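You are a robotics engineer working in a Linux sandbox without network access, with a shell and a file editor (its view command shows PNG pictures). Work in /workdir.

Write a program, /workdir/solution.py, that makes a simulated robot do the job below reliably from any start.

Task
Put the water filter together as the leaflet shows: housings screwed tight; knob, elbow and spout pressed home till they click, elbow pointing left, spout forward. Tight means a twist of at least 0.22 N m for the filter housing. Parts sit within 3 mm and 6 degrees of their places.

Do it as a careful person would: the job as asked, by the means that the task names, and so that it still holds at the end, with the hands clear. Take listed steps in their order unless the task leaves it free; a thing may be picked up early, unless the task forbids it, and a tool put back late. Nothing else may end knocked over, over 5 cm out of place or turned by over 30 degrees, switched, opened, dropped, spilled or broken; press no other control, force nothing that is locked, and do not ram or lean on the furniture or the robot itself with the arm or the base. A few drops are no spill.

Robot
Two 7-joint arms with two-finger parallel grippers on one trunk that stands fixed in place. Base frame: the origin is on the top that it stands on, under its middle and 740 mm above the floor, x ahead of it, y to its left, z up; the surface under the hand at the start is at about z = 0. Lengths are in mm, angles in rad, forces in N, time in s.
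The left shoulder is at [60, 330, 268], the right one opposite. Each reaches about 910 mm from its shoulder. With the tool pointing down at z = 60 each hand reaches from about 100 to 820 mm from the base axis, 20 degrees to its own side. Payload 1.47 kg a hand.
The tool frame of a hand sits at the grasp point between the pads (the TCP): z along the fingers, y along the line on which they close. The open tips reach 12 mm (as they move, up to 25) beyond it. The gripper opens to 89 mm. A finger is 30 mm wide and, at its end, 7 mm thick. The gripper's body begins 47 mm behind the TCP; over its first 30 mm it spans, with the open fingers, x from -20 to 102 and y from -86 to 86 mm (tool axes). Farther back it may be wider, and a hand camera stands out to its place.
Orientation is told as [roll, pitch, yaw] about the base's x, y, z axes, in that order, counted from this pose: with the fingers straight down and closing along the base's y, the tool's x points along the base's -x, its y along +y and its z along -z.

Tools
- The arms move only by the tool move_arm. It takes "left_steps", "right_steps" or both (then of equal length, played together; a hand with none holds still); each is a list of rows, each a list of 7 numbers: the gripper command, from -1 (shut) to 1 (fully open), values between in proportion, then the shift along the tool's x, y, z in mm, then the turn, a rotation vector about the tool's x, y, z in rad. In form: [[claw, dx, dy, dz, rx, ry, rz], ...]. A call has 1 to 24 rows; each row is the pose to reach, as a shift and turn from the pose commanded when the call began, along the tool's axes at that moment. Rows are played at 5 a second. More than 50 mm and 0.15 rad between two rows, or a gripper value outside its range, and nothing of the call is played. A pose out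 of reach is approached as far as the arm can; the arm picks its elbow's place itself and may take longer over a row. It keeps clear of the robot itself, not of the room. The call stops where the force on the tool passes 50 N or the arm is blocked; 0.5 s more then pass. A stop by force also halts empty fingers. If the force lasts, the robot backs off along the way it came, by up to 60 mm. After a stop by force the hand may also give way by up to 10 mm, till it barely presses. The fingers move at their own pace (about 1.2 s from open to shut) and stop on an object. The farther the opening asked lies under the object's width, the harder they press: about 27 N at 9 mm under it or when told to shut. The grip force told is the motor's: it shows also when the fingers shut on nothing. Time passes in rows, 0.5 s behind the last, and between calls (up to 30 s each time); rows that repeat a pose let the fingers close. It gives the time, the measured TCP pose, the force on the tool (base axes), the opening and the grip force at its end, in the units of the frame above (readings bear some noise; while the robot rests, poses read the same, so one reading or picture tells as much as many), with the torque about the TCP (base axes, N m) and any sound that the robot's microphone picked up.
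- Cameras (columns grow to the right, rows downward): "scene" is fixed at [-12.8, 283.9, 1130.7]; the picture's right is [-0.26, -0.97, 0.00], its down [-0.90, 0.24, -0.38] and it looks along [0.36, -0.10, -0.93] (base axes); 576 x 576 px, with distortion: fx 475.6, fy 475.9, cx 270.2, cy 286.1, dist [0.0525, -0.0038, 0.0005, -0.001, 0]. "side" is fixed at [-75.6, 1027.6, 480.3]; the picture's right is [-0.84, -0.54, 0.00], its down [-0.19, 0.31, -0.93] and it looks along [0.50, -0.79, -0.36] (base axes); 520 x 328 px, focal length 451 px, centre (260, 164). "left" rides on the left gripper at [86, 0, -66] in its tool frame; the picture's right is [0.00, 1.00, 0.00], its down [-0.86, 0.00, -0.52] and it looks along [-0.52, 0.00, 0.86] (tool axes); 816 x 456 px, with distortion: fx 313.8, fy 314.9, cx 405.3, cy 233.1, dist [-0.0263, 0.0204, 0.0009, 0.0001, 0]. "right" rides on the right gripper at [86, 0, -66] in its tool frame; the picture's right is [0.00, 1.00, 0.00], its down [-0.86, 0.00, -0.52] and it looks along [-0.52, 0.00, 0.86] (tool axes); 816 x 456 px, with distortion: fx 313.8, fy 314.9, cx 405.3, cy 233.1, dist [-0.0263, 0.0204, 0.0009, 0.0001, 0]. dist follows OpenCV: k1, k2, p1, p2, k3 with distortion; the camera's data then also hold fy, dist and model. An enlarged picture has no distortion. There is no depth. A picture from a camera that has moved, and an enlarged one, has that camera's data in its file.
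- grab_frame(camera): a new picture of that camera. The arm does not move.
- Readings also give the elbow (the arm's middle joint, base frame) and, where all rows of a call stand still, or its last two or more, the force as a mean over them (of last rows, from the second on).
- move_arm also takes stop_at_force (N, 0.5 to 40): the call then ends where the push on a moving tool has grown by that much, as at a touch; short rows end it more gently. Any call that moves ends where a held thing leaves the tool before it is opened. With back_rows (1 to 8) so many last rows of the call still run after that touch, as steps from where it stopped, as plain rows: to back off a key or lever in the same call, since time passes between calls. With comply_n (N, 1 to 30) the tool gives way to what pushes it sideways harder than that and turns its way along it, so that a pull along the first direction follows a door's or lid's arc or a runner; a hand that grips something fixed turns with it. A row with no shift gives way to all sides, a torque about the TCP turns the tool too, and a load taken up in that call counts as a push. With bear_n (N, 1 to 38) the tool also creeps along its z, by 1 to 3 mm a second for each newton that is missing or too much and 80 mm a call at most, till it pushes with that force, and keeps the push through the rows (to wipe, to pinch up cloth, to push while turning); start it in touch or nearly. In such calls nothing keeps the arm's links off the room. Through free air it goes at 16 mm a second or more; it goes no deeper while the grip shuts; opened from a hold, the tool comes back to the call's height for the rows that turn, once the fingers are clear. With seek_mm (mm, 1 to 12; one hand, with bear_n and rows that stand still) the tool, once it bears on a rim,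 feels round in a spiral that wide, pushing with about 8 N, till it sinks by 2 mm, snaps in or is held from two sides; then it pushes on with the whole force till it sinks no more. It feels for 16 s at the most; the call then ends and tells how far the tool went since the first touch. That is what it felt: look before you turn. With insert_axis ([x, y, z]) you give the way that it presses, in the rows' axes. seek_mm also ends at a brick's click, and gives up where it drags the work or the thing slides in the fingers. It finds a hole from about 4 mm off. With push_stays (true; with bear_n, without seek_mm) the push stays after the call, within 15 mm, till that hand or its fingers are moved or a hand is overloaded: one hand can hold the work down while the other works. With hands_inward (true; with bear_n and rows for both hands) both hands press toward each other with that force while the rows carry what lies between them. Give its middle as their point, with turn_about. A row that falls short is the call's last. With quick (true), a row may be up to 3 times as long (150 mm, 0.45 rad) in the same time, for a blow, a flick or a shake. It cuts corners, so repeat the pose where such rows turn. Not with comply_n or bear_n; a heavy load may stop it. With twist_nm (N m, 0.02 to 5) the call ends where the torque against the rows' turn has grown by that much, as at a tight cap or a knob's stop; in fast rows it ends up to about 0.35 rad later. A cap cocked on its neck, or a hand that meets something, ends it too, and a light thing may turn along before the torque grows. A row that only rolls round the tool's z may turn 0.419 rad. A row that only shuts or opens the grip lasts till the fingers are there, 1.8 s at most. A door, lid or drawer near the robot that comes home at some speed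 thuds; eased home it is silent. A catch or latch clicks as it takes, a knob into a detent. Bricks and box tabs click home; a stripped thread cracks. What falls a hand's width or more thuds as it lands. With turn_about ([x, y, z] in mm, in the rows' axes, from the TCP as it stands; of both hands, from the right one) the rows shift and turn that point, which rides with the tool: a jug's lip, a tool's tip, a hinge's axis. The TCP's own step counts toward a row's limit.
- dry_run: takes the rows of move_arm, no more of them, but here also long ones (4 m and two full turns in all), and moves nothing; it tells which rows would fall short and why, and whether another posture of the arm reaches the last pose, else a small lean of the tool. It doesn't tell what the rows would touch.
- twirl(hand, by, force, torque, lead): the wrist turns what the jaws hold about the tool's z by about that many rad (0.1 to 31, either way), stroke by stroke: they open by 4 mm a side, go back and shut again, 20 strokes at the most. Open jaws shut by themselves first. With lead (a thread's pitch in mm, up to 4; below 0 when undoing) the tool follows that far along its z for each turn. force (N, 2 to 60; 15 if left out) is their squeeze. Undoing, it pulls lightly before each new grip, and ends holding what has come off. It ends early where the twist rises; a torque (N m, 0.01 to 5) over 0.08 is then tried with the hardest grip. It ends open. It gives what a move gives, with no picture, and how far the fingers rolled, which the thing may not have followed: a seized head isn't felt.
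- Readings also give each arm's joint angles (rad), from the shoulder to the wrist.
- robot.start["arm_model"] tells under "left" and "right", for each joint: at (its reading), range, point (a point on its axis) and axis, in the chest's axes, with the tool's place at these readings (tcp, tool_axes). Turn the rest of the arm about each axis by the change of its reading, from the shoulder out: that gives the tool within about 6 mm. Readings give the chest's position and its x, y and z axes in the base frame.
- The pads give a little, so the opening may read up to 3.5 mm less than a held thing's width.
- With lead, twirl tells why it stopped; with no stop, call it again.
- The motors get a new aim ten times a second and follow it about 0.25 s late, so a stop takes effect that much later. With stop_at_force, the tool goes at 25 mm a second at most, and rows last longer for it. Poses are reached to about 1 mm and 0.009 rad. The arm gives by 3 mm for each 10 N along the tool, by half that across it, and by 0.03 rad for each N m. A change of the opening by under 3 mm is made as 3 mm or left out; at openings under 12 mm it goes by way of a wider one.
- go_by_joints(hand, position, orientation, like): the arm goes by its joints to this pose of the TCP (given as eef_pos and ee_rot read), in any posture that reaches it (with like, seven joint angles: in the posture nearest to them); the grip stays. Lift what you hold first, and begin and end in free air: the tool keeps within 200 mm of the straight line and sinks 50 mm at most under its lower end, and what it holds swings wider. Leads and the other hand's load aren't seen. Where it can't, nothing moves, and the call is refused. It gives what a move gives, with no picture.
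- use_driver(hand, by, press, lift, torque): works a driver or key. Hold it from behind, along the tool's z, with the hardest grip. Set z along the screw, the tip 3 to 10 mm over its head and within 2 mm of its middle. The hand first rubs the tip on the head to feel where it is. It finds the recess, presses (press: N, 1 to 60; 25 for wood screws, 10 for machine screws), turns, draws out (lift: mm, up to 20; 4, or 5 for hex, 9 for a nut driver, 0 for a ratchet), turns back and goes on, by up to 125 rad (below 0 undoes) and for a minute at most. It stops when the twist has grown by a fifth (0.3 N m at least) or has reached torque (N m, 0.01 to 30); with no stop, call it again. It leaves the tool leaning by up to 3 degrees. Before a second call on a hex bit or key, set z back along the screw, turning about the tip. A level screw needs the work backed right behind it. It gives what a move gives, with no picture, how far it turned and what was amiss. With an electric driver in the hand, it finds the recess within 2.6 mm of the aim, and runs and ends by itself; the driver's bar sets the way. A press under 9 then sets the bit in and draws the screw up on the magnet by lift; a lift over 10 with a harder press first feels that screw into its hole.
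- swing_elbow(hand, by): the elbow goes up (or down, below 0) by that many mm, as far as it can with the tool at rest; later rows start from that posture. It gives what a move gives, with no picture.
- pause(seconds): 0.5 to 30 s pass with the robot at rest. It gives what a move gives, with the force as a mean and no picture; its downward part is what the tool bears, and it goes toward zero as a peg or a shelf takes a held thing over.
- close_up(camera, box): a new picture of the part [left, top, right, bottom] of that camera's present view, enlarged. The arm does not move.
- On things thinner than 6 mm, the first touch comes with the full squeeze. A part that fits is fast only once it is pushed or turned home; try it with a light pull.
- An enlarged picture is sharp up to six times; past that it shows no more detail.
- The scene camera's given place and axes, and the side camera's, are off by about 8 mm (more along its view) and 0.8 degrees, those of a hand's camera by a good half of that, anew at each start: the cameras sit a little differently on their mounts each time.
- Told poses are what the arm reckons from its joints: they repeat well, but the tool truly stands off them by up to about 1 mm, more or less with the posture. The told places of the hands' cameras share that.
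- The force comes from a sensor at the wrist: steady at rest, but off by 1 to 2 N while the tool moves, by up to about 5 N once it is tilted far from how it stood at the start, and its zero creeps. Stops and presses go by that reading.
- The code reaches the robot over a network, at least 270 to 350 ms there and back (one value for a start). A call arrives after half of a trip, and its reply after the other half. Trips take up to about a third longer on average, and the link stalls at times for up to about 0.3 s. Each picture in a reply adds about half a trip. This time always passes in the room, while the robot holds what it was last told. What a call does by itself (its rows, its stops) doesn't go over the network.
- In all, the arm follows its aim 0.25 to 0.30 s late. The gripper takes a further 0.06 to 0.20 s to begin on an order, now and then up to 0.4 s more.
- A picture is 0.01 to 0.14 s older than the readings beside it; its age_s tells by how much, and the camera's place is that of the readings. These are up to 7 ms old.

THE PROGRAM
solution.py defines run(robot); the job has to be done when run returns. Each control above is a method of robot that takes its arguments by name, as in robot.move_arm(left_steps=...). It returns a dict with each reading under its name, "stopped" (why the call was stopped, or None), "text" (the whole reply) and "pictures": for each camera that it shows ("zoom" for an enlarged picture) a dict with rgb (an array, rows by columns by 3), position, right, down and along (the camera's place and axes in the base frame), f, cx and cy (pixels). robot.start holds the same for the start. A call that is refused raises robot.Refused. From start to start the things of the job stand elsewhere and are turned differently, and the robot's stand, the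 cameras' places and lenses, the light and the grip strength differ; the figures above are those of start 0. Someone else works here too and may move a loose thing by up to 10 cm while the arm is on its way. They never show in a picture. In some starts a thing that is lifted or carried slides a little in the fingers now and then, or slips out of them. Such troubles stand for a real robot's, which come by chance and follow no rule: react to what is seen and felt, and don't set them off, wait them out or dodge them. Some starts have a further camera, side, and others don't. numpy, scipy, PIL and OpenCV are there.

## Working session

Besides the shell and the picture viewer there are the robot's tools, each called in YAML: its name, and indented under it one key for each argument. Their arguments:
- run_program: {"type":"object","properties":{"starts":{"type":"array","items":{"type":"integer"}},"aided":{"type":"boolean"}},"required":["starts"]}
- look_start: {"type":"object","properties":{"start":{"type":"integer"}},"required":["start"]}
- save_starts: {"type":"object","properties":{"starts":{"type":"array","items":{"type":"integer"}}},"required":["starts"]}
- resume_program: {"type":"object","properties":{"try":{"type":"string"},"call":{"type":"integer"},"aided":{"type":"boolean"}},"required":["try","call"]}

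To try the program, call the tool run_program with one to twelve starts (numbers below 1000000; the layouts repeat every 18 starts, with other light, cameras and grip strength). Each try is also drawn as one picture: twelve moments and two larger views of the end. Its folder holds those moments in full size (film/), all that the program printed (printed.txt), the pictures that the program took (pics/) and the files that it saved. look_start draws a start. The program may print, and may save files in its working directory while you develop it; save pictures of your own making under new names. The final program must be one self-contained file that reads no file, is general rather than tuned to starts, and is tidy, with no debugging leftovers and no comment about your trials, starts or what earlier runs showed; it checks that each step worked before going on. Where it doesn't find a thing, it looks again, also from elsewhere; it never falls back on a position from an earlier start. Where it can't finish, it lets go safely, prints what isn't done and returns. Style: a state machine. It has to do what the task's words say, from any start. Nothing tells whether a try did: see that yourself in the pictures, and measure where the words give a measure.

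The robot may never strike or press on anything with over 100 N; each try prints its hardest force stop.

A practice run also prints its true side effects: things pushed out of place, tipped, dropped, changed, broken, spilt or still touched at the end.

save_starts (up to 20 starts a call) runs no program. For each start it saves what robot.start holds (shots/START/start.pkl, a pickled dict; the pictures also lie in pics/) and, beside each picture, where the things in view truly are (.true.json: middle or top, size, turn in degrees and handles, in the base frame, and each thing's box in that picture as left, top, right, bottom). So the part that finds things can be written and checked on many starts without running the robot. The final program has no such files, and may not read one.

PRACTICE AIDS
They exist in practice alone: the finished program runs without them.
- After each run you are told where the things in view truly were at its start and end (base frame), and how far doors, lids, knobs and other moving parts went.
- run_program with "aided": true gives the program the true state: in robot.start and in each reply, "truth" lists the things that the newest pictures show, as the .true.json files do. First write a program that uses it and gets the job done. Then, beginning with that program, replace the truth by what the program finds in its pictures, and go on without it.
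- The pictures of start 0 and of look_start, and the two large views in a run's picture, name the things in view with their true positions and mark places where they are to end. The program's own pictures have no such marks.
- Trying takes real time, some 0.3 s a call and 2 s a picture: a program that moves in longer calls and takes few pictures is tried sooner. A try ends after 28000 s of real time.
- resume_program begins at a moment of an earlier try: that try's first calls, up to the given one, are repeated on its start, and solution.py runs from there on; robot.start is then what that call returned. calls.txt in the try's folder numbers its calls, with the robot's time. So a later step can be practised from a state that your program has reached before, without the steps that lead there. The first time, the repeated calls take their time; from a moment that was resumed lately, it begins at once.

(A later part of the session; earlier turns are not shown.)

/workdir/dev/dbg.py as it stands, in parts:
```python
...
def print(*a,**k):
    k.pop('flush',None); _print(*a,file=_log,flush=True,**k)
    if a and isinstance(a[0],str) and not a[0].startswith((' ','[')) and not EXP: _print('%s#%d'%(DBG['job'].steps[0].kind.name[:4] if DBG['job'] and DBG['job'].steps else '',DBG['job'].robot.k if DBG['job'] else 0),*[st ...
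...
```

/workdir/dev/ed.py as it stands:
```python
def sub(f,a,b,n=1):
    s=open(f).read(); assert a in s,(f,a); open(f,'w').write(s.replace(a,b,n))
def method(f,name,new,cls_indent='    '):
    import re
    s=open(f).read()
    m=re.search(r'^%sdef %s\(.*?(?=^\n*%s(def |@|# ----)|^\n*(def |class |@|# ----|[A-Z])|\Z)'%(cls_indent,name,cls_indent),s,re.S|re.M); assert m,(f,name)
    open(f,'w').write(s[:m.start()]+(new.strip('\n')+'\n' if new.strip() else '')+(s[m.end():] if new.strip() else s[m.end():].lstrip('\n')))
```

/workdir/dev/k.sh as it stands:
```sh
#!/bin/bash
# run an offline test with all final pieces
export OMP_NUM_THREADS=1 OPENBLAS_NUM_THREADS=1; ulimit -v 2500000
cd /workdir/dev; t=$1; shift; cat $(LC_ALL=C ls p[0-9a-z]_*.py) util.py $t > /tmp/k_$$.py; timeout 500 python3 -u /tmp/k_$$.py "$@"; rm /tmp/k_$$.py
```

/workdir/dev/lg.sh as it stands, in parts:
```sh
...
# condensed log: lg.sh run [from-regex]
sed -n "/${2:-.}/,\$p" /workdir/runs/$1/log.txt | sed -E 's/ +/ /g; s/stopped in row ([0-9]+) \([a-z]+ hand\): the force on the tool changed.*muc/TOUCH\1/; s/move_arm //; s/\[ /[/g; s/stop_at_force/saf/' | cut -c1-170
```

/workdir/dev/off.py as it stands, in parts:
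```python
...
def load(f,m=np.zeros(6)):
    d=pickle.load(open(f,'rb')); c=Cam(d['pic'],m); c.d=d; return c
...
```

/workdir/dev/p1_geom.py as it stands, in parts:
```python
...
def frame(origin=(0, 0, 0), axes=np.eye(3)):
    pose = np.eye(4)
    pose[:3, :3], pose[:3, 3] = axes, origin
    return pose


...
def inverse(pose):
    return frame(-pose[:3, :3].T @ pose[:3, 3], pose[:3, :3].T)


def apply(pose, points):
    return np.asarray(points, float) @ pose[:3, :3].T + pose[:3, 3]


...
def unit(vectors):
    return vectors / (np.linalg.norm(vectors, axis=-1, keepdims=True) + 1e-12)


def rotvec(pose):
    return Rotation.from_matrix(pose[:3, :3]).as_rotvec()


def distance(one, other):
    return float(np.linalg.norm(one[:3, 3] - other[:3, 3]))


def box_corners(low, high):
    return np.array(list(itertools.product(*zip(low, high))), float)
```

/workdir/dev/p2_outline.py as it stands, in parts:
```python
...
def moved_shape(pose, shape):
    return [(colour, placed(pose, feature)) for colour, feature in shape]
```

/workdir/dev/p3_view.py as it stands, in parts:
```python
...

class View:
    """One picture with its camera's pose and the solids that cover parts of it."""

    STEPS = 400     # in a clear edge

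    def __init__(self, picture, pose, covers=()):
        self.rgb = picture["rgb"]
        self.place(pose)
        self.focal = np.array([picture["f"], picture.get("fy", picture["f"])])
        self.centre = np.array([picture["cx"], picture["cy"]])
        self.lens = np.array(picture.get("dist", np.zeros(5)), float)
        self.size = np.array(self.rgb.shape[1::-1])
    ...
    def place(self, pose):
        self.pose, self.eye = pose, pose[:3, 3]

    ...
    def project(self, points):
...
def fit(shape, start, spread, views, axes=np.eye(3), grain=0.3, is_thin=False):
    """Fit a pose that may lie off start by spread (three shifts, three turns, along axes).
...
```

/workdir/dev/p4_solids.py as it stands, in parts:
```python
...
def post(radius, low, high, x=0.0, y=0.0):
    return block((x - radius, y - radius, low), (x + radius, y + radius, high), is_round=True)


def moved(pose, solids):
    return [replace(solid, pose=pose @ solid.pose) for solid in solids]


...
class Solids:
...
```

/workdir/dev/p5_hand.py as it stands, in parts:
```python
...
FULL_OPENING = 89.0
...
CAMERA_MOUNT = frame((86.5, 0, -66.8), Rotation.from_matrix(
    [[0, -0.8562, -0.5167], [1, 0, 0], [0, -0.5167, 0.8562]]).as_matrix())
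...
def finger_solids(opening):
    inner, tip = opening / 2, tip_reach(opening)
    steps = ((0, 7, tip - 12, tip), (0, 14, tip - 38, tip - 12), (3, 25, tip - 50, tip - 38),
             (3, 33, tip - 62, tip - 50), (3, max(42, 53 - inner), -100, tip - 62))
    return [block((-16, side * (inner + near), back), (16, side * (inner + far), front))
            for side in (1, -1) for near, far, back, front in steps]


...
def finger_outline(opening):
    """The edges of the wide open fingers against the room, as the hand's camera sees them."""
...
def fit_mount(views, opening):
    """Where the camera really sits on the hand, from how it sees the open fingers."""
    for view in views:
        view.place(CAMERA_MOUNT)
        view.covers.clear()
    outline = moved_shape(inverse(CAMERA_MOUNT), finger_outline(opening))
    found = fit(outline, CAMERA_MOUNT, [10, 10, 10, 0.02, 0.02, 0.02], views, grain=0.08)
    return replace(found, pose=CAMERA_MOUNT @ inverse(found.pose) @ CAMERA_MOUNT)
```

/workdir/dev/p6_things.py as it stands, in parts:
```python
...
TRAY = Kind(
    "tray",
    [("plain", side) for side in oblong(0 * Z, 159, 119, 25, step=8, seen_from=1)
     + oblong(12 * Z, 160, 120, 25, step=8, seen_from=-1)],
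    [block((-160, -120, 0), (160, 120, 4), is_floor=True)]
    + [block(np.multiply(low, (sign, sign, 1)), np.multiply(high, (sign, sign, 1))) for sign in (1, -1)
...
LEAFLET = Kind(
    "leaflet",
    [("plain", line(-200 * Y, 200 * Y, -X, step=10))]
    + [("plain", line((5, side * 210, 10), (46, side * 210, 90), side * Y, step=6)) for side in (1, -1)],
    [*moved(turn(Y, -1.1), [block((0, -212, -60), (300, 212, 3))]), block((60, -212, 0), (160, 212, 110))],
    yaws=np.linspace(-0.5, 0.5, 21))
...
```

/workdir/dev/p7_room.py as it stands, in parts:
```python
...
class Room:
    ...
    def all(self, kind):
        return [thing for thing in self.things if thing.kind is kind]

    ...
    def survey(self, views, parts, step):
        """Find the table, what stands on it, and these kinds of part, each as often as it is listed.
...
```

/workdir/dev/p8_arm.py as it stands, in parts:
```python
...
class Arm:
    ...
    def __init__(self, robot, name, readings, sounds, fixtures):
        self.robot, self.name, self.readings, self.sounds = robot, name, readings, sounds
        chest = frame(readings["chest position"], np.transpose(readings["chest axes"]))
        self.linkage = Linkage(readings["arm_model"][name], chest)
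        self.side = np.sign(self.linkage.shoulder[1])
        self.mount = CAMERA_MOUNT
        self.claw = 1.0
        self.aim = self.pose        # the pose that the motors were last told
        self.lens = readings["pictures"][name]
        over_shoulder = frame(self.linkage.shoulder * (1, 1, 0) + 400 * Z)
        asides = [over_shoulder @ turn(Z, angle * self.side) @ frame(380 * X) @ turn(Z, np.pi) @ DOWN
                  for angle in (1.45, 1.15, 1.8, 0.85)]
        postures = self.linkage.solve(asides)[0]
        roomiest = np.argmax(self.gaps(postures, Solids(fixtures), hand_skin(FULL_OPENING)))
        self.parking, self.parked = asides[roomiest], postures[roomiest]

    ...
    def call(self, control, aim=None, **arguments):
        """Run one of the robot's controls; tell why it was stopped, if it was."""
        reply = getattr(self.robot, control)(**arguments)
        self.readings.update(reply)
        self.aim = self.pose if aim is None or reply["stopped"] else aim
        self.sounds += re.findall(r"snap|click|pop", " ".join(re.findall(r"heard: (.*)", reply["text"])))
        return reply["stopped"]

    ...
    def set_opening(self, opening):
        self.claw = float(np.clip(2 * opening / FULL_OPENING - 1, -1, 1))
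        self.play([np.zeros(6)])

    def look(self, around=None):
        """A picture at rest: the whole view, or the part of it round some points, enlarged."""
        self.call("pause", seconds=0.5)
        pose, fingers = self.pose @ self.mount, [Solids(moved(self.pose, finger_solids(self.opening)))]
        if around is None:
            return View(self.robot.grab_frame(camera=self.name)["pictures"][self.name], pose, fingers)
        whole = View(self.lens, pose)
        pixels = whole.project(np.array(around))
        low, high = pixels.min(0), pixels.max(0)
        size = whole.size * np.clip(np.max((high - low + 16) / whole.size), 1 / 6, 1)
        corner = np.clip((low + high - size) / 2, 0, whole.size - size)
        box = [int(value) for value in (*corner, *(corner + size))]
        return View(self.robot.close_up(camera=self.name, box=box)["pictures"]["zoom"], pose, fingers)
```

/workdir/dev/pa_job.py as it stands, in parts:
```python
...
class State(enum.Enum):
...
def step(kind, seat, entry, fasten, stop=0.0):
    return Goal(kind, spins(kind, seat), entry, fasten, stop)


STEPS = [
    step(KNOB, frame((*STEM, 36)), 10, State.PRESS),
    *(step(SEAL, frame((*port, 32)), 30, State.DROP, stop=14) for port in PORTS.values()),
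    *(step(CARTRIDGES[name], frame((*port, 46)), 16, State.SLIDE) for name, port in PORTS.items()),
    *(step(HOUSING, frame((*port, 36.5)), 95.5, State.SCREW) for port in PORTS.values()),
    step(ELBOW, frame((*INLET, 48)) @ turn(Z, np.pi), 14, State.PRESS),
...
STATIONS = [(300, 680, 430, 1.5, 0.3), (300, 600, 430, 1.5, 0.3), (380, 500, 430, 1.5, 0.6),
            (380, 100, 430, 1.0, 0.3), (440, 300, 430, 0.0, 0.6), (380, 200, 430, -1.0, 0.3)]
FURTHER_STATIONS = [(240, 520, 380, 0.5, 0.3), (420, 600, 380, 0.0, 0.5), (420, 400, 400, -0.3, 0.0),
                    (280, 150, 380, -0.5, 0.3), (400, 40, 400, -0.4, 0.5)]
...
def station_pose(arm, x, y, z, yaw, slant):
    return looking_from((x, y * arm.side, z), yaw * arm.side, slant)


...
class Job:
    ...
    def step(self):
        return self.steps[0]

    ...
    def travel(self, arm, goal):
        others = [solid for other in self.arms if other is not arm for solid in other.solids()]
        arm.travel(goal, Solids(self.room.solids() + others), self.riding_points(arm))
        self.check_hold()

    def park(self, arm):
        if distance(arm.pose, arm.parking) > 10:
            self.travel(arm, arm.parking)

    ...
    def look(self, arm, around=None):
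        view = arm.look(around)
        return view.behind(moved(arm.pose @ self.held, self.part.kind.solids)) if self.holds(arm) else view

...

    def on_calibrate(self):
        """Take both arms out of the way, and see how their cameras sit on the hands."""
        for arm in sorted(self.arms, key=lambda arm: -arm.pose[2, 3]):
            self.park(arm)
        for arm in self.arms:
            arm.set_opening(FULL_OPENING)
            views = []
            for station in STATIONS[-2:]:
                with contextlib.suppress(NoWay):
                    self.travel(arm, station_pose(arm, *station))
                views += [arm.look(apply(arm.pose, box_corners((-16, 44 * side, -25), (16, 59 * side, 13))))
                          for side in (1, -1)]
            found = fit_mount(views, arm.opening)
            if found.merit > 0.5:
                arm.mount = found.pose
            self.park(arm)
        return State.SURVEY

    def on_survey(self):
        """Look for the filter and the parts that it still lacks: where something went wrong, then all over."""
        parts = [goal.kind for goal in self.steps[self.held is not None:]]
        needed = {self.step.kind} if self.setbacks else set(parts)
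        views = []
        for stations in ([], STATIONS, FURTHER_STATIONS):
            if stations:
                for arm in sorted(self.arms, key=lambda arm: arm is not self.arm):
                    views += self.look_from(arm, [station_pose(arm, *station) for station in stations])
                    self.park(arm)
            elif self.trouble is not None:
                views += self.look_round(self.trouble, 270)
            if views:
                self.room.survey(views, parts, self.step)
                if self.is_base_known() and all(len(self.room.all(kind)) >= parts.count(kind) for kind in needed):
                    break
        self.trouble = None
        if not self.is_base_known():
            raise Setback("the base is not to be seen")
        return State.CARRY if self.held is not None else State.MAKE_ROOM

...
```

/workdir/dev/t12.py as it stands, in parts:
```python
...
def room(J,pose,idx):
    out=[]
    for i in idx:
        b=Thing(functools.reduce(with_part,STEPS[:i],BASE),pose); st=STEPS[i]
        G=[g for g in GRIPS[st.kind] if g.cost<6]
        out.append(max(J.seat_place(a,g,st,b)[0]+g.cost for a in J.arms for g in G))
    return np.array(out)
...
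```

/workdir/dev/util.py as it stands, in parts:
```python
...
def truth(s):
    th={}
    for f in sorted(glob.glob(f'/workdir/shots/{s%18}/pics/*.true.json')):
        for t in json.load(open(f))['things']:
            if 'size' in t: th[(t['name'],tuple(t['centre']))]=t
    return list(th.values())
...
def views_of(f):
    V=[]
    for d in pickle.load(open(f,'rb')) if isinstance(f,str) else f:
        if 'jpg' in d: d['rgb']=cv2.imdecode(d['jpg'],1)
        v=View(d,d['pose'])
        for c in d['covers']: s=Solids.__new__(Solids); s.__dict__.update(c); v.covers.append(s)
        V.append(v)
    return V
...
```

View /workdir/pics/a.png

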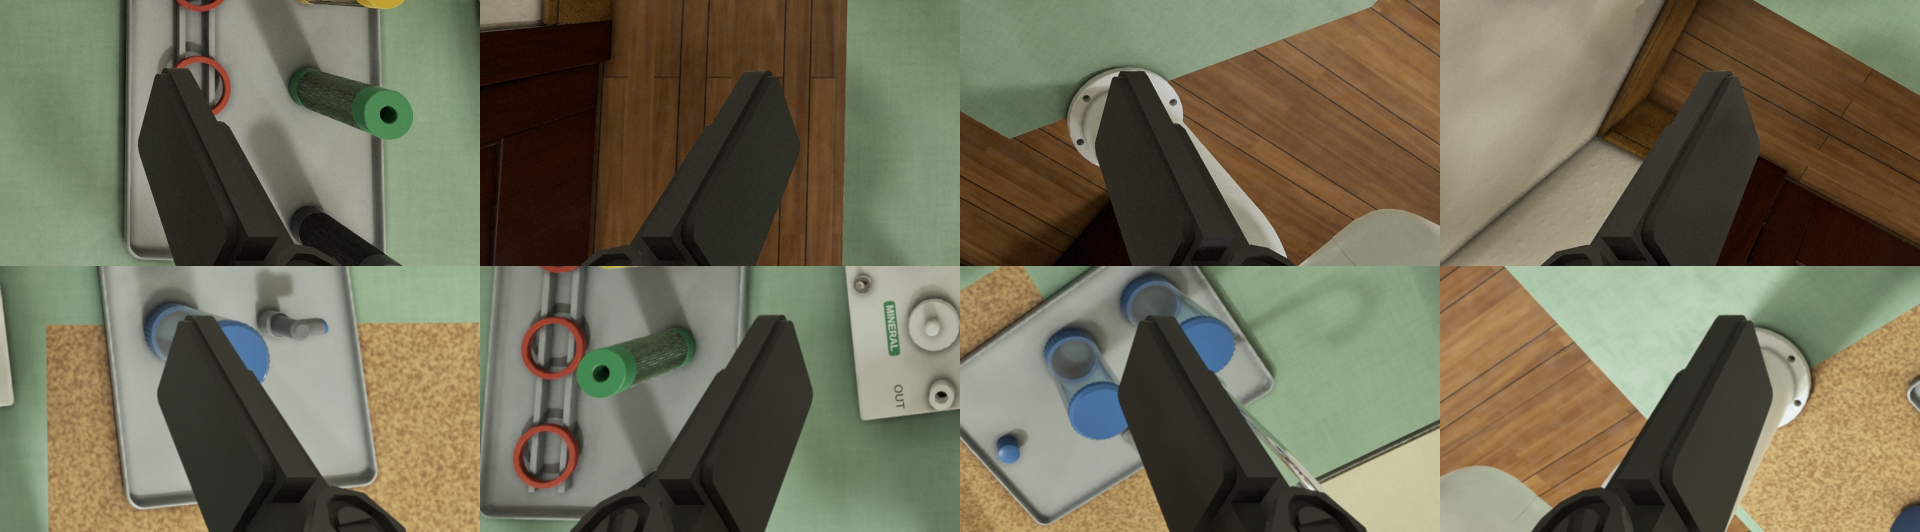

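```bash
cd /workdir/dev; cat > t73.py <<'E'
def zooms(r):
    fs=sorted(glob.glob(r+'/pics/0[0-4]*zoom.png'))[:8]; V=[]
    for f in fs:
        d=json.load(open(f[:-3]+'json')); d['rgb']=cv2.imread(f)[:,:,::-1].copy(); V.append(View(d,frame()))
    return V
def fm(views,start,spread,passes):
    for v in views: v.place(start)
    outline=moved_shape(inverse(start),finger_outline(88.7)); p=start
    for k in range(passes):
        found=fit(outline,p,[spread]*3+[.02]*3,views,grain=.08); p=found.pose; spread=6
    return replace(found,pose=start@inverse(found.pose)@start)
rng=np.random.default_rng(0); seen=set(); bad=collections.Counter(); n=0
for r in sorted(glob.glob('/workdir/runs/03[467]_start*')):
    V=zooms(r)
    for W in (V[:4],V[4:]):
        b=fm(W,CAMERA_MOUNT,10,2); o=[]
        one=[fm(w,CAMERA_MOUNT,10,2) for w in (W[:2],W[2:])]
        for k in range(3):
            s=frame(unit(rng.normal(size=3))*14)@b.pose; n+=1
            for sp,ps in ((10,1),(10,2),(14,1),(14,2)):
                f=fm(W,s,sp,ps); bad[sp,ps]+=distance(f.pose,b.pose)>1
        print(r[-8:],'%.2f'%b.merit,(b.pose-CAMERA_MOUNT)[:3,3].round(1),*['%.2f %s %s'%(f.merit,(f.pose-b.pose)[:3,3].round(1),np.degrees(rotvec(inverse(b.pose)@f.pose)).round(2)) for f in one])
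print(n,bad)
E
time ./k.sh t73.py
```

```text
start360 0.85 [-1.7  0.7  3.2] 0.86 [ 0.1 -0.2  0.1] [-0.06  0.06 -0.06] 0.77 [-0. -0. -0.] [0.04 0.01 0.02]
start360 0.81 [-7.8  2.4  2.4] 0.78 [0.  0.1 0. ] [-0.03 -0.05  0.02] 0.77 [-0.1  0.1 -0. ] [ 0.05 -0.06  0.03]
start361 0.78 [-2.5  2.2  6. ] 0.76 [-0.1 -0.  -0.1] [ 0.07  0.01 -0.  ] 0.70 [0.1 0.1 0.1] [-0.05 -0.04  0.03]
start361 0.92 [6.2 1.  1.5] 0.87 [-0.   0.   0.1] [-0.03 -0.02  0.01] 0.92 [ 0.  -0.1 -0. ] [ 0.01  0.04 -0.01]
start362 0.71 [-1.9 -2.7 -2.8] 0.70 [-0.   0.  -0.3] [0.   0.05 0.11] 0.40 [ 5.  -4.1 -5.7] [-0.13  0.27  0.18]
start362 0.95 [-1.8 -0.1 -8.3] 0.93 [ 0.   0.1 -0. ] [-0.01 -0.01  0.01] 0.94 [-0.   0.2 -0. ] [ 0.03 -0.09  0.04]
start363 0.79 [-4.7  0.   7.4] 0.78 [ 0.1 -0.   0.1] [-0.07  0.01 -0.02] 0.72 [-0.1 -0.  -0.1] [0.05 0.02 0.  ]
start363 0.85 [ 1.5 -2.5 -2.8] 0.93 [0.  0.2 0.1] [-0.03 -0.09  0.06] 0.76 [-0.  -0.1 -0.1] [ 0.03  0.04 -0.04]
start364 0.80 [-4.2  5.2  1.7] 0.91 [ 0.  -0.1 -0. ] [ 0.01  0.03 -0.02] 0.70 [0.  0.  0.1] [-0.05 -0.02  0.02]
start364 0.96 [ 4.3  2.9 -3.4] 0.94 [-0.  -0.1  0. ] [-0.    0.04 -0.01] 0.94 [0.  0.1 0. ] [-0.01 -0.03 -0.  ]
start365 0.74 [-1.9  2.8  4.5] 0.81 [-0.1 -0.2 -0.1] [ 0.05  0.06 -0.05] 0.40 [ 4.6 -2.8 -4.6] [-0.25  0.04  0.28]
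start365 0.94 [ 0.7 -1.6  0.3] 0.94 [0. 0. 0.] [-0.02 -0.03  0.  ] 0.90 [-0.   0.  -0.1] [0.04 0.01 0.01]
start366 0.42 [ 6.8 -1.3 -0.8] 0.76 [-5.2  2.7  4.8] [ 0.35  0.12 -0.37] 0.41 [ 0.  -0.2  0.1] [-0.04  0.07 -0.04]
start366 0.80 [ 0.8 -6.3 -6. ] 0.79 [0.  0.1 0. ] [-0.02 -0.05  0.03] 0.75 [-0.  -0.1 -0. ] [ 0.04  0.05 -0.02]
start367 0.83 [-6.5  2.2 -0.8] 0.87 [ 0.  -0.1  0. ] [-0.01  0.04 -0.03] 0.74 [ 0.  -0.1  0. ] [-0.01  0.03  0.  ]
start367 0.84 [-3.  -0.7  3.6] 0.84 [0.  0.1 0. ] [-0.03 -0.02  0.02] 0.79 [-0.  -0.1 -0. ] [ 0.04  0.02 -0.02]
start370 0.80 [-1.1  0.9 -6. ] 0.83 [ 0.  -0.1  0. ] [-0.01  0.04 -0.02] 0.72 [-0.   0.1 -0. ] [ 0.   -0.03  0.01]
start370 0.97 [-5.6  1.2 -0. ] 0.94 [-0.   0.2  0. ] [-0.01 -0.1   0.05] 0.92 [ 0.  -0.3 -0. ] [ 0.02  0.12 -0.06]
start371 0.79 [-1.4  0.5  0.3] 0.78 [0.  0.1 0.1] [-0.04 -0.03 -0.  ] 0.71 [-0.1  0.4 -0.2] [ 0.13 -0.14  0.09]
start371 0.81 [-5.9 -3.5  1.2] 0.78 [-0.2  0.4 -0.2] [ 0.13 -0.17  0.05] 0.58 [0.1 0.5 0.1] [-0.04 -0.21  0.12]
start373 0.70 [1.2 4.1 1. ] 0.82 [-0.  -0.3 -0. ] [-0.    0.1  -0.06] 0.39 [ 4.6 -3.1 -5.4] [0.03 0.17 0.22]
start373 0.90 [-0.7  3.  -4.5] 0.87 [0.1 0.1 0.1] [-0.08 -0.05  0.01] 0.81 [-0.1  0.7 -0.1] [ 0.07 -0.26  0.16]
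start374 0.87 [-5.   2.3  6. ] 0.91 [ 0. -0.  0.] [-0.02  0.01 -0.01] 0.78 [-0. -0. -0.] [0.02 0.02 0.01]
start374 0.89 [ 2.3 -4.2  5. ] 0.87 [0.1 0.1 0.1] [-0.06 -0.02  0.01] 0.87 [-0.  0. -0.] [ 0.02 -0.01  0.  ]
start400 0.74 [ 4.3 -2.9  1.3] 0.70 [ 0.1 -0.   0.1] [-0.05  0.01 -0.01] 0.70 [-0.1 -0.1 -0.2] [ 0.11  0.06 -0.02]
start400 0.96 [ 0.8  0.1 -1.9] 0.94 [-0.  -0.  -0.1] [ 0.04  0.02 -0.  ] 0.94 [0.  0.1 0.1] [-0.03 -0.03  0.01]
start404 0.82 [ 1.3  0.3 -7.4] 0.87 [0. 0. 0.] [-0.03 -0.02 -0.01] 0.72 [ 0.1 -0.1  0.1] [-0.06  0.06 -0.  ]
start404 0.94 [-0.3  2.3  7.5] 0.91 [ 0. -0.  0.] [-0.    0.02 -0.  ] 0.91 [-0.  0. -0.] [ 0.   -0.02 -0.  ]
start405 0.88 [-3.9 -4.6  5. ] 0.84 [ 0.   0.2 -0. ] [-0.01 -0.07  0.01] 0.87 [-0. -0. -0.] [0.02 0.02 0.  ]
start405 0.95 [ 2.8  2.7 -8.2] 0.94 [0.  0.2 0. ] [-0.01 -0.08  0.05] 0.89 [-0.  -0.3 -0. ] [ 0.03  0.1  -0.07]
start407 0.78 [-5.9 -1.4 -1.3] 0.79 [ 0.  -0.1  0.1] [-0.04  0.03 -0.02] 0.71 [-0.   0.2  0. ] [ 0.01 -0.08  0.04]
start407 0.77 [-4.  -6.3  2.6] 0.77 [-0.1  0.3 -0.1] [ 0.05 -0.1   0.04] 0.62 [0.1 0.2 0. ] [-0.01 -0.08  0.04]
start408 0.81 [-3.8  2.6  2.9] 0.85 [0.  0.1 0.1] [-0.04 -0.04  0.  ] 0.75 [ 0.  -0.1  0. ] [-0.01  0.06 -0.01]
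start408 0.84 [-0.5 -1.2  3.8] 0.85 [-0.   0.1 -0. ] [ 0.01 -0.03  0.03] 0.77 [ 0. -0.  0.] [-0.01  0.01 -0.02]
start411 0.71 [-1.6 -0.9  2.9] 0.72 [-0.  -0.2 -0. ] [ 0.03  0.08 -0.06] 0.42 [ 4.8 -3.3 -5.2] [-0.12  0.06  0.25]
start411 0.75 [ 1.2 -2.1 -1.2] 0.71 [-0.   0.2  0. ] [-0.01 -0.09  0.06] 0.62 [-0.   0.2 -0.1] [ 0.06 -0.09  0.07]
start412 0.94 [ 6.5 -0.  -4.3] 0.94 [-0.   0.1  0. ] [ 0.   -0.05  0.02] 0.89 [ 0. -0. -0.] [-0.    0.02 -0.  ]
start412 0.74 [-4.1 -2.1  3.4] 0.79 [ 0.1 -0.2 -0.1] [ 0.05  0.05 -0.13] 0.76 [ 0.  -0.2 -0.1] [ 0.08  0.06 -0.16]
start413 0.92 [-5.8  0.6  4.9] 0.93 [0.  0.1 0. ] [-0.02 -0.02  0.01] 0.86 [ 0.  -0.2  0. ] [-0.03  0.07 -0.02]
start413 0.85 [-6.5 -1.5  9.2] 0.84 [0.  0.1 0. ] [-0.02 -0.04  0.03] 0.80 [-0.  -0.1 -0. ] [ 0.03  0.03 -0.03]
start432 0.88 [-1.2 -2.4 -1.3] 0.79 [ 0. -0. -0.] [-0.04 -0.03 -0.05] 0.93 [-0.  -0.2 -0. ] [ 0.03  0.09 -0.04]
start432 0.93 [-3.1 -1.9 -1.1] 0.93 [0. 0. 0.] [-0.04 -0.02  0.01] 0.88 [-0.  -0.1 -0. ] [ 0.04  0.03 -0.02]
start434 0.42 [10.  2. -4.] 0.83 [-5.   2.7  5.3] [ 0.07 -0.   -0.36] 0.42 [-0.  -0.2  0. ] [ 0.02  0.09 -0.01]
start434 0.78 [-1.  -1.6  1.4] 0.76 [-0.   0.1 -0.1] [ 0.02 -0.05  0.03] 0.68 [-0.2  0.3 -0.1] [ 0.11 -0.12 -0.01]
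start437 0.76 [ 4.  -3.5 -7. ] 0.86 [ 0.  -0.2 -0. ] [ 0.    0.07 -0.05] 0.33 [ 2.1 -1.5 -1.5] [-0.22  0.2   0.19]
start437 0.95 [ 8.2 -0.  -7.1] 0.91 [0.  0.1 0. ] [-0.02 -0.02  0.02] 0.94 [-0.  -0.2 -0.1] [ 0.05  0.05 -0.03]
start439 0.88 [-4.6  5.9  3.7] 0.90 [-0. -0. -0.] [ 0.01  0.01 -0.01] 0.79 [ 0.  -0.   0.1] [-0.03  0.02 -0.  ]
start439 0.79 [-1.   1.3 -0.9] 0.77 [0.1 0.  0.1] [-0.06 -0.01  0.02] 0.73 [-0.1  0.2 -0.1] [ 0.07 -0.11  0.02]
start441 0.89 [ 1.1  2.  -5.1] 0.83 [0. 0. 0.] [-0.01 -0.02 -0.  ] 0.88 [ 0. -0.  0.] [-0.01  0.02  0.  ]
start441 0.62 [-2.2 -1.3  3.6] 0.79 [ 0.1 -0.1 -0.1] [ 0.02  0.04 -0.13] 0.58 [-0.   0.1  0. ] [ 0.01 -0.03  0.02]
start442 0.77 [-3.1 -2.6 -6.5] 0.86 [-0.  -0.2  0. ] [-0.    0.07 -0.04] 0.64 [0.1 0.4 0.2] [-0.12 -0.13  0.07]
start442 0.95 [ 4.1 -9.8 -4.7] 0.92 [-0.   0.1 -0. ] [ 0.01 -0.03  0.01] 0.92 [ 0.  -0.   0.1] [-0.03  0.01 -0.  ]
start447 0.78 [-2.9 -4.1 -1.4] 0.86 [-0.  -0.1 -0. ] [ 0.01  0.04 -0.04] 0.39 [ 5.1 -4.  -5.7] [-0.21  0.13  0.16]
start447 0.86 [1.9 1.9 4.2] 0.85 [0. 0. 0.] [-0.03 -0.02  0.  ] 0.85 [-0.  -0.  -0.1] [ 0.04  0.03 -0.  ]
start449 0.79 [-1.8  2.   1.9] 0.83 [ 0. -0.  0.] [-0.03  0.02 -0.02] 0.72 [ 0.  -0.3  0. ] [-0.02  0.11 -0.03]
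start449 0.80 [-4.6  2.1  2.4] 0.80 [0.1 0.1 0.1] [-0.07 -0.03  0.02] 0.78 [-0.   0.1 -0. ] [ 0.03 -0.03  0.01]
168 Counter({(10, 1): 8, (14, 1): 5, (10, 2): 4, (14, 2): 4})
real	2m1.473s
user	2m11.240s
sys	0m7.691s
```

```bash
cd /workdir/dev; cat ed.py; cat > e_tmp.py <<'E'
from ed import *
sub('p5_hand.py','''    found = fit(outline, CAMERA_MOUNT, [10, 10, 10, 0.02, 0.02, 0.02], views, grain=0.08)
''','''    found = max((fit(outline, frame(shift) @ CAMERA_MOUNT, [7, 7, 7, 0.02, 0.02, 0.02], views, grain=0.08)
                 for shift in itertools.product((-7, 0, 7), repeat=3)), key=lambda found: found.merit)
''')
sub('p3_view.py','''

class View:
''','''TABLE_HUE = np.array([-0.15, 0, -0.22])     # the logarithms of its red, green and blue over its green


def colour_gains(rgb):
    """The factors that take the colour cast out of a picture which shows a good stretch of the green table."""
    logs = np.log(cv2.resize(rgb, None, fx=0.25, fy=0.25, interpolation=cv2.INTER_AREA).reshape(-1, 3) + 10.0)
    hues = logs - logs[:, [1]]
    low, high = np.percentile(hues.sum(1), (3, 15))
    return np.exp(TABLE_HUE - np.median(hues[(hues.sum(1) >= low) & (hues.sum(1) <= high)], axis=0))


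class View:
''')
sub('p8_arm.py','''        self.mount = CAMERA_MOUNT
''','''        self.mount, self.gains = CAMERA_MOUNT, np.ones(3)
''')
method('p8_arm.py','look','''    def look(self, around=None):
        """A picture at rest: the whole view, or the part of it round some points, enlarged."""
        self.call("pause", seconds=0.5)
        pose, fingers = self.pose @ self.mount, [Solids(moved(self.pose, finger_solids(self.opening)))]
        if around is None:
            picture = self.robot.grab_frame(camera=self.name)["pictures"][self.name]
        else:
            whole = View(self.lens, pose)
            pixels = whole.project(np.array(around))
            low, high = pixels.min(0), pixels.max(0)
            size = whole.size * np.clip(np.max((high - low + 16) / whole.size), 1 / 6, 1)
            corner = np.clip((low + high - size) / 2, 0, whole.size - size)
            box = [int(value) for value in (*corner, *(corner + size))]
            picture = self.robot.close_up(camera=self.name, box=box)["pictures"]["zoom"]
        rgb = np.clip(picture["rgb"] * self.gains + 0.5, 0, 255).astype(np.uint8)
        return View({**picture, "rgb": rgb}, pose, fingers)
''')
method('pa_job.py','on_calibrate','''    def on_calibrate(self):
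        """Take both arms out of the way, and see how their cameras sit on the hands and render colours."""
        for arm in sorted(self.arms, key=lambda arm: -arm.pose[2, 3]):
            self.park(arm)
        for arm in self.arms:
            arm.set_opening(FULL_OPENING)
            views = []
            for station in STATIONS[3:] + FURTHER_STATIONS[3:]:
                with contextlib.suppress(NoWay):
                    self.travel(arm, station_pose(arm, *station))
                    if not views:
                        arm.gains *= colour_gains(arm.look().rgb)
                    views += [arm.look(apply(arm.pose, box_corners((-16, 44 * side, -25), (16, 59 * side, 13))))
                              for side in (1, -1)]
                if len(views) >= 4 and (found := fit_mount(views, arm.opening)).merit > 0.35:
                    arm.mount = found.pose
                    if found.merit > 0.65:
                        break
            self.park(arm)
        return State.SURVEY
''')
sub('pa_job.py','''        needed = {self.step.kind} if self.setbacks else set(parts)
''','''        needed = [kind for kind in parts if kind is self.step.kind] if self.setbacks else [*parts, LEAFLET, TRAY, TRAY]
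''')
sub('pa_job.py','''all(len(self.room.all(kind)) >= parts.count(kind) for kind in needed)''','''all(len(self.room.all(kind)) >= needed.count(kind) for kind in needed)''')
E
python3 e_tmp.py; sed -n 5,30p p3_view.py
cat > t74.py <<'E'
def newroom():
    return Room([post(70,0,330,60,y) for y in (330,-330)]+[post(60,z-60,z+60,x,y) for x,y,z in ((-13,284,1130),)])
for r in sys.argv[1:]:
    V=views_of(f'/workdir/runs/{r}/survey1.pkl'); s=int(r.split('start')[1])
    for W in (V[:6],V[6:]):
        g=colour_gains(W[3].rgb)
        for v in W: v.rgb=np.clip(v.rgb*g+.5,0,255).astype(np.uint8)
    R=newroom(); t=time.process_time(); R.survey(V,[g.kind for g in STEPS],STEPS[0])
    T=truth(s); out=[]
    for th in R.things:
        c=[(np.linalg.norm(th.middle-q['centre'])) for q in T if q['name'].endswith(th.kind.name)]
        out.append('%s%s:%s'%(th.kind.name[:4],'' if th.is_sure else '?','%.0f'%min(c) if c else '-'))
    print(s,s%18,len(R.things),'t%.0f'%(time.process_time()-t),np.ravel(R.table).round(),' '.join(out[1:]))
E
(./k.sh t74.py 037_start437 037_start432 034_start361 034_start367 034_start363 036_start405 036_start407 037_start442 034_start374 > /tmp/r1.txt 2>&1 &) ; for s in 432 439 441 442 447 449; do echo == $s; grep -nE "^[a-z_]+: |SKIP|DROPPING|FORCED|Not done" ../runs/037_start$s/log.txt | sed -E 's/ +/ /g' | cut -c1-90 | paste - - ; done
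```

```text
def sub(f,a,b,n=1):
    s=open(f).read(); assert a in s,(f,a); open(f,'w').write(s.replace(a,b,n))
def method(f,name,new,cls_indent='    '):
    import re
    s=open(f).read()
    m=re.search(r'^%sdef %s\(.*?(?=^\n*%s(def |@|# ----)|^\n*(def |class |@|# ----|[A-Z])|\Z)'%(cls_indent,name,cls_indent),s,re.S|re.M); assert m,(f,name)
    open(f,'w').write(s[:m.start()]+(new.strip('\n')+'\n' if new.strip() else '')+(s[m.end():] if new.strip() else s[m.end():].lstrip('\n')))

# Colour: (how much of it a pixel has, the step in that measure that makes a clear edge)
COLOURS = {
    "blue": (lambda r, g, b: (b - r) / (r + g + b), 0.10),
    "red": (lambda r, g, b: (r - g) / (r + g + b), 0.12),
    "yellow": (lambda r, g, b: (np.minimum(r, g) - b) / (r + g + b), 0.09),
    "green": (lambda r, g, b: (g - np.maximum(r, b)) / (r + g + b), 0.06),
    "dark": (lambda r, g, b: -np.log(g), 0.25),
    "plain": (lambda r, g, b: -(np.abs(g - r) + np.abs(g - b)) / (r + g + b), 0.05),
    "any": (lambda r, g, b: np.log(np.dstack([r, g, b])), 0.10),
}
TABLE_HUE = np.array([-0.15, 0, -0.22])     # the logarithms of its red, green and blue over its green


def colour_gains(rgb):
    """The factors that take the colour cast out of a picture which shows a good stretch of the green table."""
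    logs = np.log(cv2.resize(rgb, None, fx=0.25, fy=0.25, interpolation=cv2.INTER_AREA).reshape(-1, 3) + 10.0)
    hues = logs - logs[:, [1]]
    low, high = np.percentile(hues.sum(1), (3, 15))
    return np.exp(TABLE_HUE - np.median(hues[(hues.sum(1) >= low) & (hues.sum(1) <= high)], axis=0))


class View:
    """One picture with its camera's pose and the solids that cover parts of it."""

    STEPS = 400     # in a clear edge
== 432
37: DROPPING spout at [ 461.7 -136.4 85.9] f 0.29	38:carry: the spout is not in the fingers
52:inspect: the spout is not where it was	73:inspect: the spout is not where it was
106:nudge: no spout is to be seen	139:nudge: no spout is to be seen
141:SKIP spout	155:carry: stopped (right hand): the force on the tool passed its limit at 50 N (the readi
158: DROPPING elbow at [ 451.4 -130.7 180.9] f 0.09	160:carry: the elbow is not in the fingers
175:nudge: there is no room to take the elbow	196:nudge: there is no room to take the elbow
217:nudge: there is no room to take the elbow	238:nudge: there is no room to take the elbow
257:inspect: the elbow is not where it was	259:SKIP elbow
272: DROPPING seal at [341.8 400.2 88.5] f 0.16	273:carry: the seal is not in the fingers
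297: DROPPING seal at [439.4 439.9 68.9] f 0.07	298:carry: the seal is not in the fingers
343:approach: the seal is not where it was	366: DROPPING seal at [424.3 399.1 70. ] f 0.09
367:carry: the seal is not in the fingers	380: FORCED NUDGE
399: DROPPING seal at [372.8 338.9 75.6] f 0.31	400:carry: the seal is not in the fingers
422:grip: the fingers do not get to the seal	444:grip: the fingers do not get to the seal
== 439
38: DROPPING elbow at [ 380.5 -180.3 96.4] f 0.52	39:carry: the elbow is not in the fingers
54:nudge: there is no room to take the elbow	76:nudge: there is no room to take the elbow
98:nudge: there is no room to take the elbow	120:nudge: there is no room to take the elbow
122:SKIP elbow	135: DROPPING spout at [624.4 -0.7 110.7] f 0.83
136:carry: the spout is not in the fingers	148:inspect: the spout is not where it was
239: DROPPING spout at [341.2 25.1 76.2] f 0.12	240:carry: the spout is not in the fingers
329:tap: the spout has gone down beside the hole	357:nudge: there is no room to take the spout
378:nudge: there is no room to take the spout	399:nudge: there is no room to take the spout
401:SKIP spout	414: DROPPING seal at [385.6 422.9 58.6] f 0.00
415:carry: the seal is not in the fingers	428: FORCED NUDGE
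== 441
38: DROPPING spout at [ 411.7 -238.3 86.2] f 0.29	39:carry: the spout is not in the fingers
64: DROPPING spout at [ 392.2 -273.1 71. ] f 0.05	65:carry: the spout is not in the fingers
175:inspect: the elbow is not where it was	204: DROPPING elbow at [570.7 -61.2 106.5] f 0.76
206:carry: the elbow is not in the fingers	222:approach: the elbow is not where it was
239:approach: the elbow is not where it was	337: DROPPING elbow at [565.5 -87.1 102.4] f 0.65
338:carry: the elbow is not in the fingers	409:approach: the elbow is not where it was
411:SKIP elbow	424: DROPPING seal at [541.1 117.2 117.2] f 0.73
426:carry: the seal is not in the fingers	439: FORCED NUDGE
459: DROPPING seal at [495. 288.7 90.5] f 0.31	460:carry: the seal is not in the fingers
== 442
69: DROPPING elbow at [ 250.1 -611.4 77.1] f 0.02	70:carry: the elbow is not in the fingers
86:nudge: there is no room to take the elbow	108:nudge: there is no room to take the elbow
141:nudge: no elbow is to be seen	219: DROPPING elbow at [ 420.3 -601.5 75.2] f 0.18
220:carry: the elbow is not in the fingers	222:SKIP elbow
235: DROPPING spout at [ 365.8 -594.6 77.5] f 0.06	236:carry: the spout is not in the fingers
290: DROPPING spout at [ 413.9 -328.6 101.8] f 0.64	291:carry: the spout is not in the fingers
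379:inspect: the seal is not where it was	407: DROPPING seal at [ 317.2 -104.5 80. ] f 0.48
408:carry: the seal is not in the fingers	433: DROPPING seal at [ 255.6 -297.2 128.8] f 0.93
434:carry: the seal is not in the fingers	445: FORCED NUDGE
467:nudge: the seal is not where it was	
== 447
38: DROPPING elbow at [ 414.6 -530.9 82.8] f 0.21	39:carry: the elbow is not in the fingers
55:nudge: there is no room to take the elbow	77:nudge: there is no room to take the elbow
99:nudge: there is no room to take the elbow	121:nudge: there is no room to take the elbow
123:SKIP elbow	136: DROPPING spout at [ 432.5 -568.9 78.8] f 0.12
137:carry: the spout is not in the fingers	208: DROPPING spout at [ 521.9 -631.5 91. ] f 0.30
209:carry: the spout is not in the fingers	221:inspect: the spout is not where it was
249:grip: the fingers do not get to the spout	262:inspect: the spout is not where it was
378: DROPPING seal at [504.5 -92. 81.2] f 0.45	379:carry: the seal is not in the fingers
392: FORCED NUDGE	396:nudge: the seal is not where it was
424: DROPPING seal at [339.7 70.5 58.2] f 0.00	425:carry: the seal is not in the fingers
438: FORCED NUDGE	442:nudge: the seal is not where it was
497: DROPPING seal at [329.7 -41.1 108.4] f 0.37	498:carry: the seal is not in the fingers
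522: DROPPING seal at [ 495.6 -221.7 82.5] f 0.48	523:carry: the seal is not in the fingers
538: FORCED NUDGE	542:nudge: the seal is not where it was
== 449
38: DROPPING spout at [ 396.3 -178.9 97.8] f 0.58	40:carry: the spout is not in the fingers
54:inspect: the spout is not where it was	74:inspect: the spout is not where it was
94:inspect: the spout is not where it was	125: DROPPING spout at [ 406.5 -175.5 74.8] f 0.03
126:carry: the spout is not in the fingers	128:SKIP spout
132:nudge: there is no room to take the elbow	152:nudge: there is no room to take the elbow
172:nudge: there is no room to take the elbow	193:nudge: there is no room to take the elbow
213:nudge: there is no room to take the elbow	232:inspect: the elbow is not where it was
234:SKIP elbow	247: DROPPING seal at [585.6 16.1 133.9] f 0.92
248:carry: the seal is not in the fingers	275: DROPPING seal at [596.8 -13.2 111.2] f 0.47
276:carry: the seal is not in the fingers	331: DROPPING seal at [254. 404.4 62.7] f 0.06
332:carry: the seal is not in the fingers	353: DROPPING seal at [269. 442.8 59.5] f 0.01
354:carry: the seal is not in the fingers	402: DROPPING carbon cartridge at [296. 238. 68.1] f 0.15
403:carry: the carbon cartridge is not in the fingers	456: DROPPING housing at [ 462.1 -197.8 100.8] f 0.32
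457:carry: the housing is not in the fingers	
```

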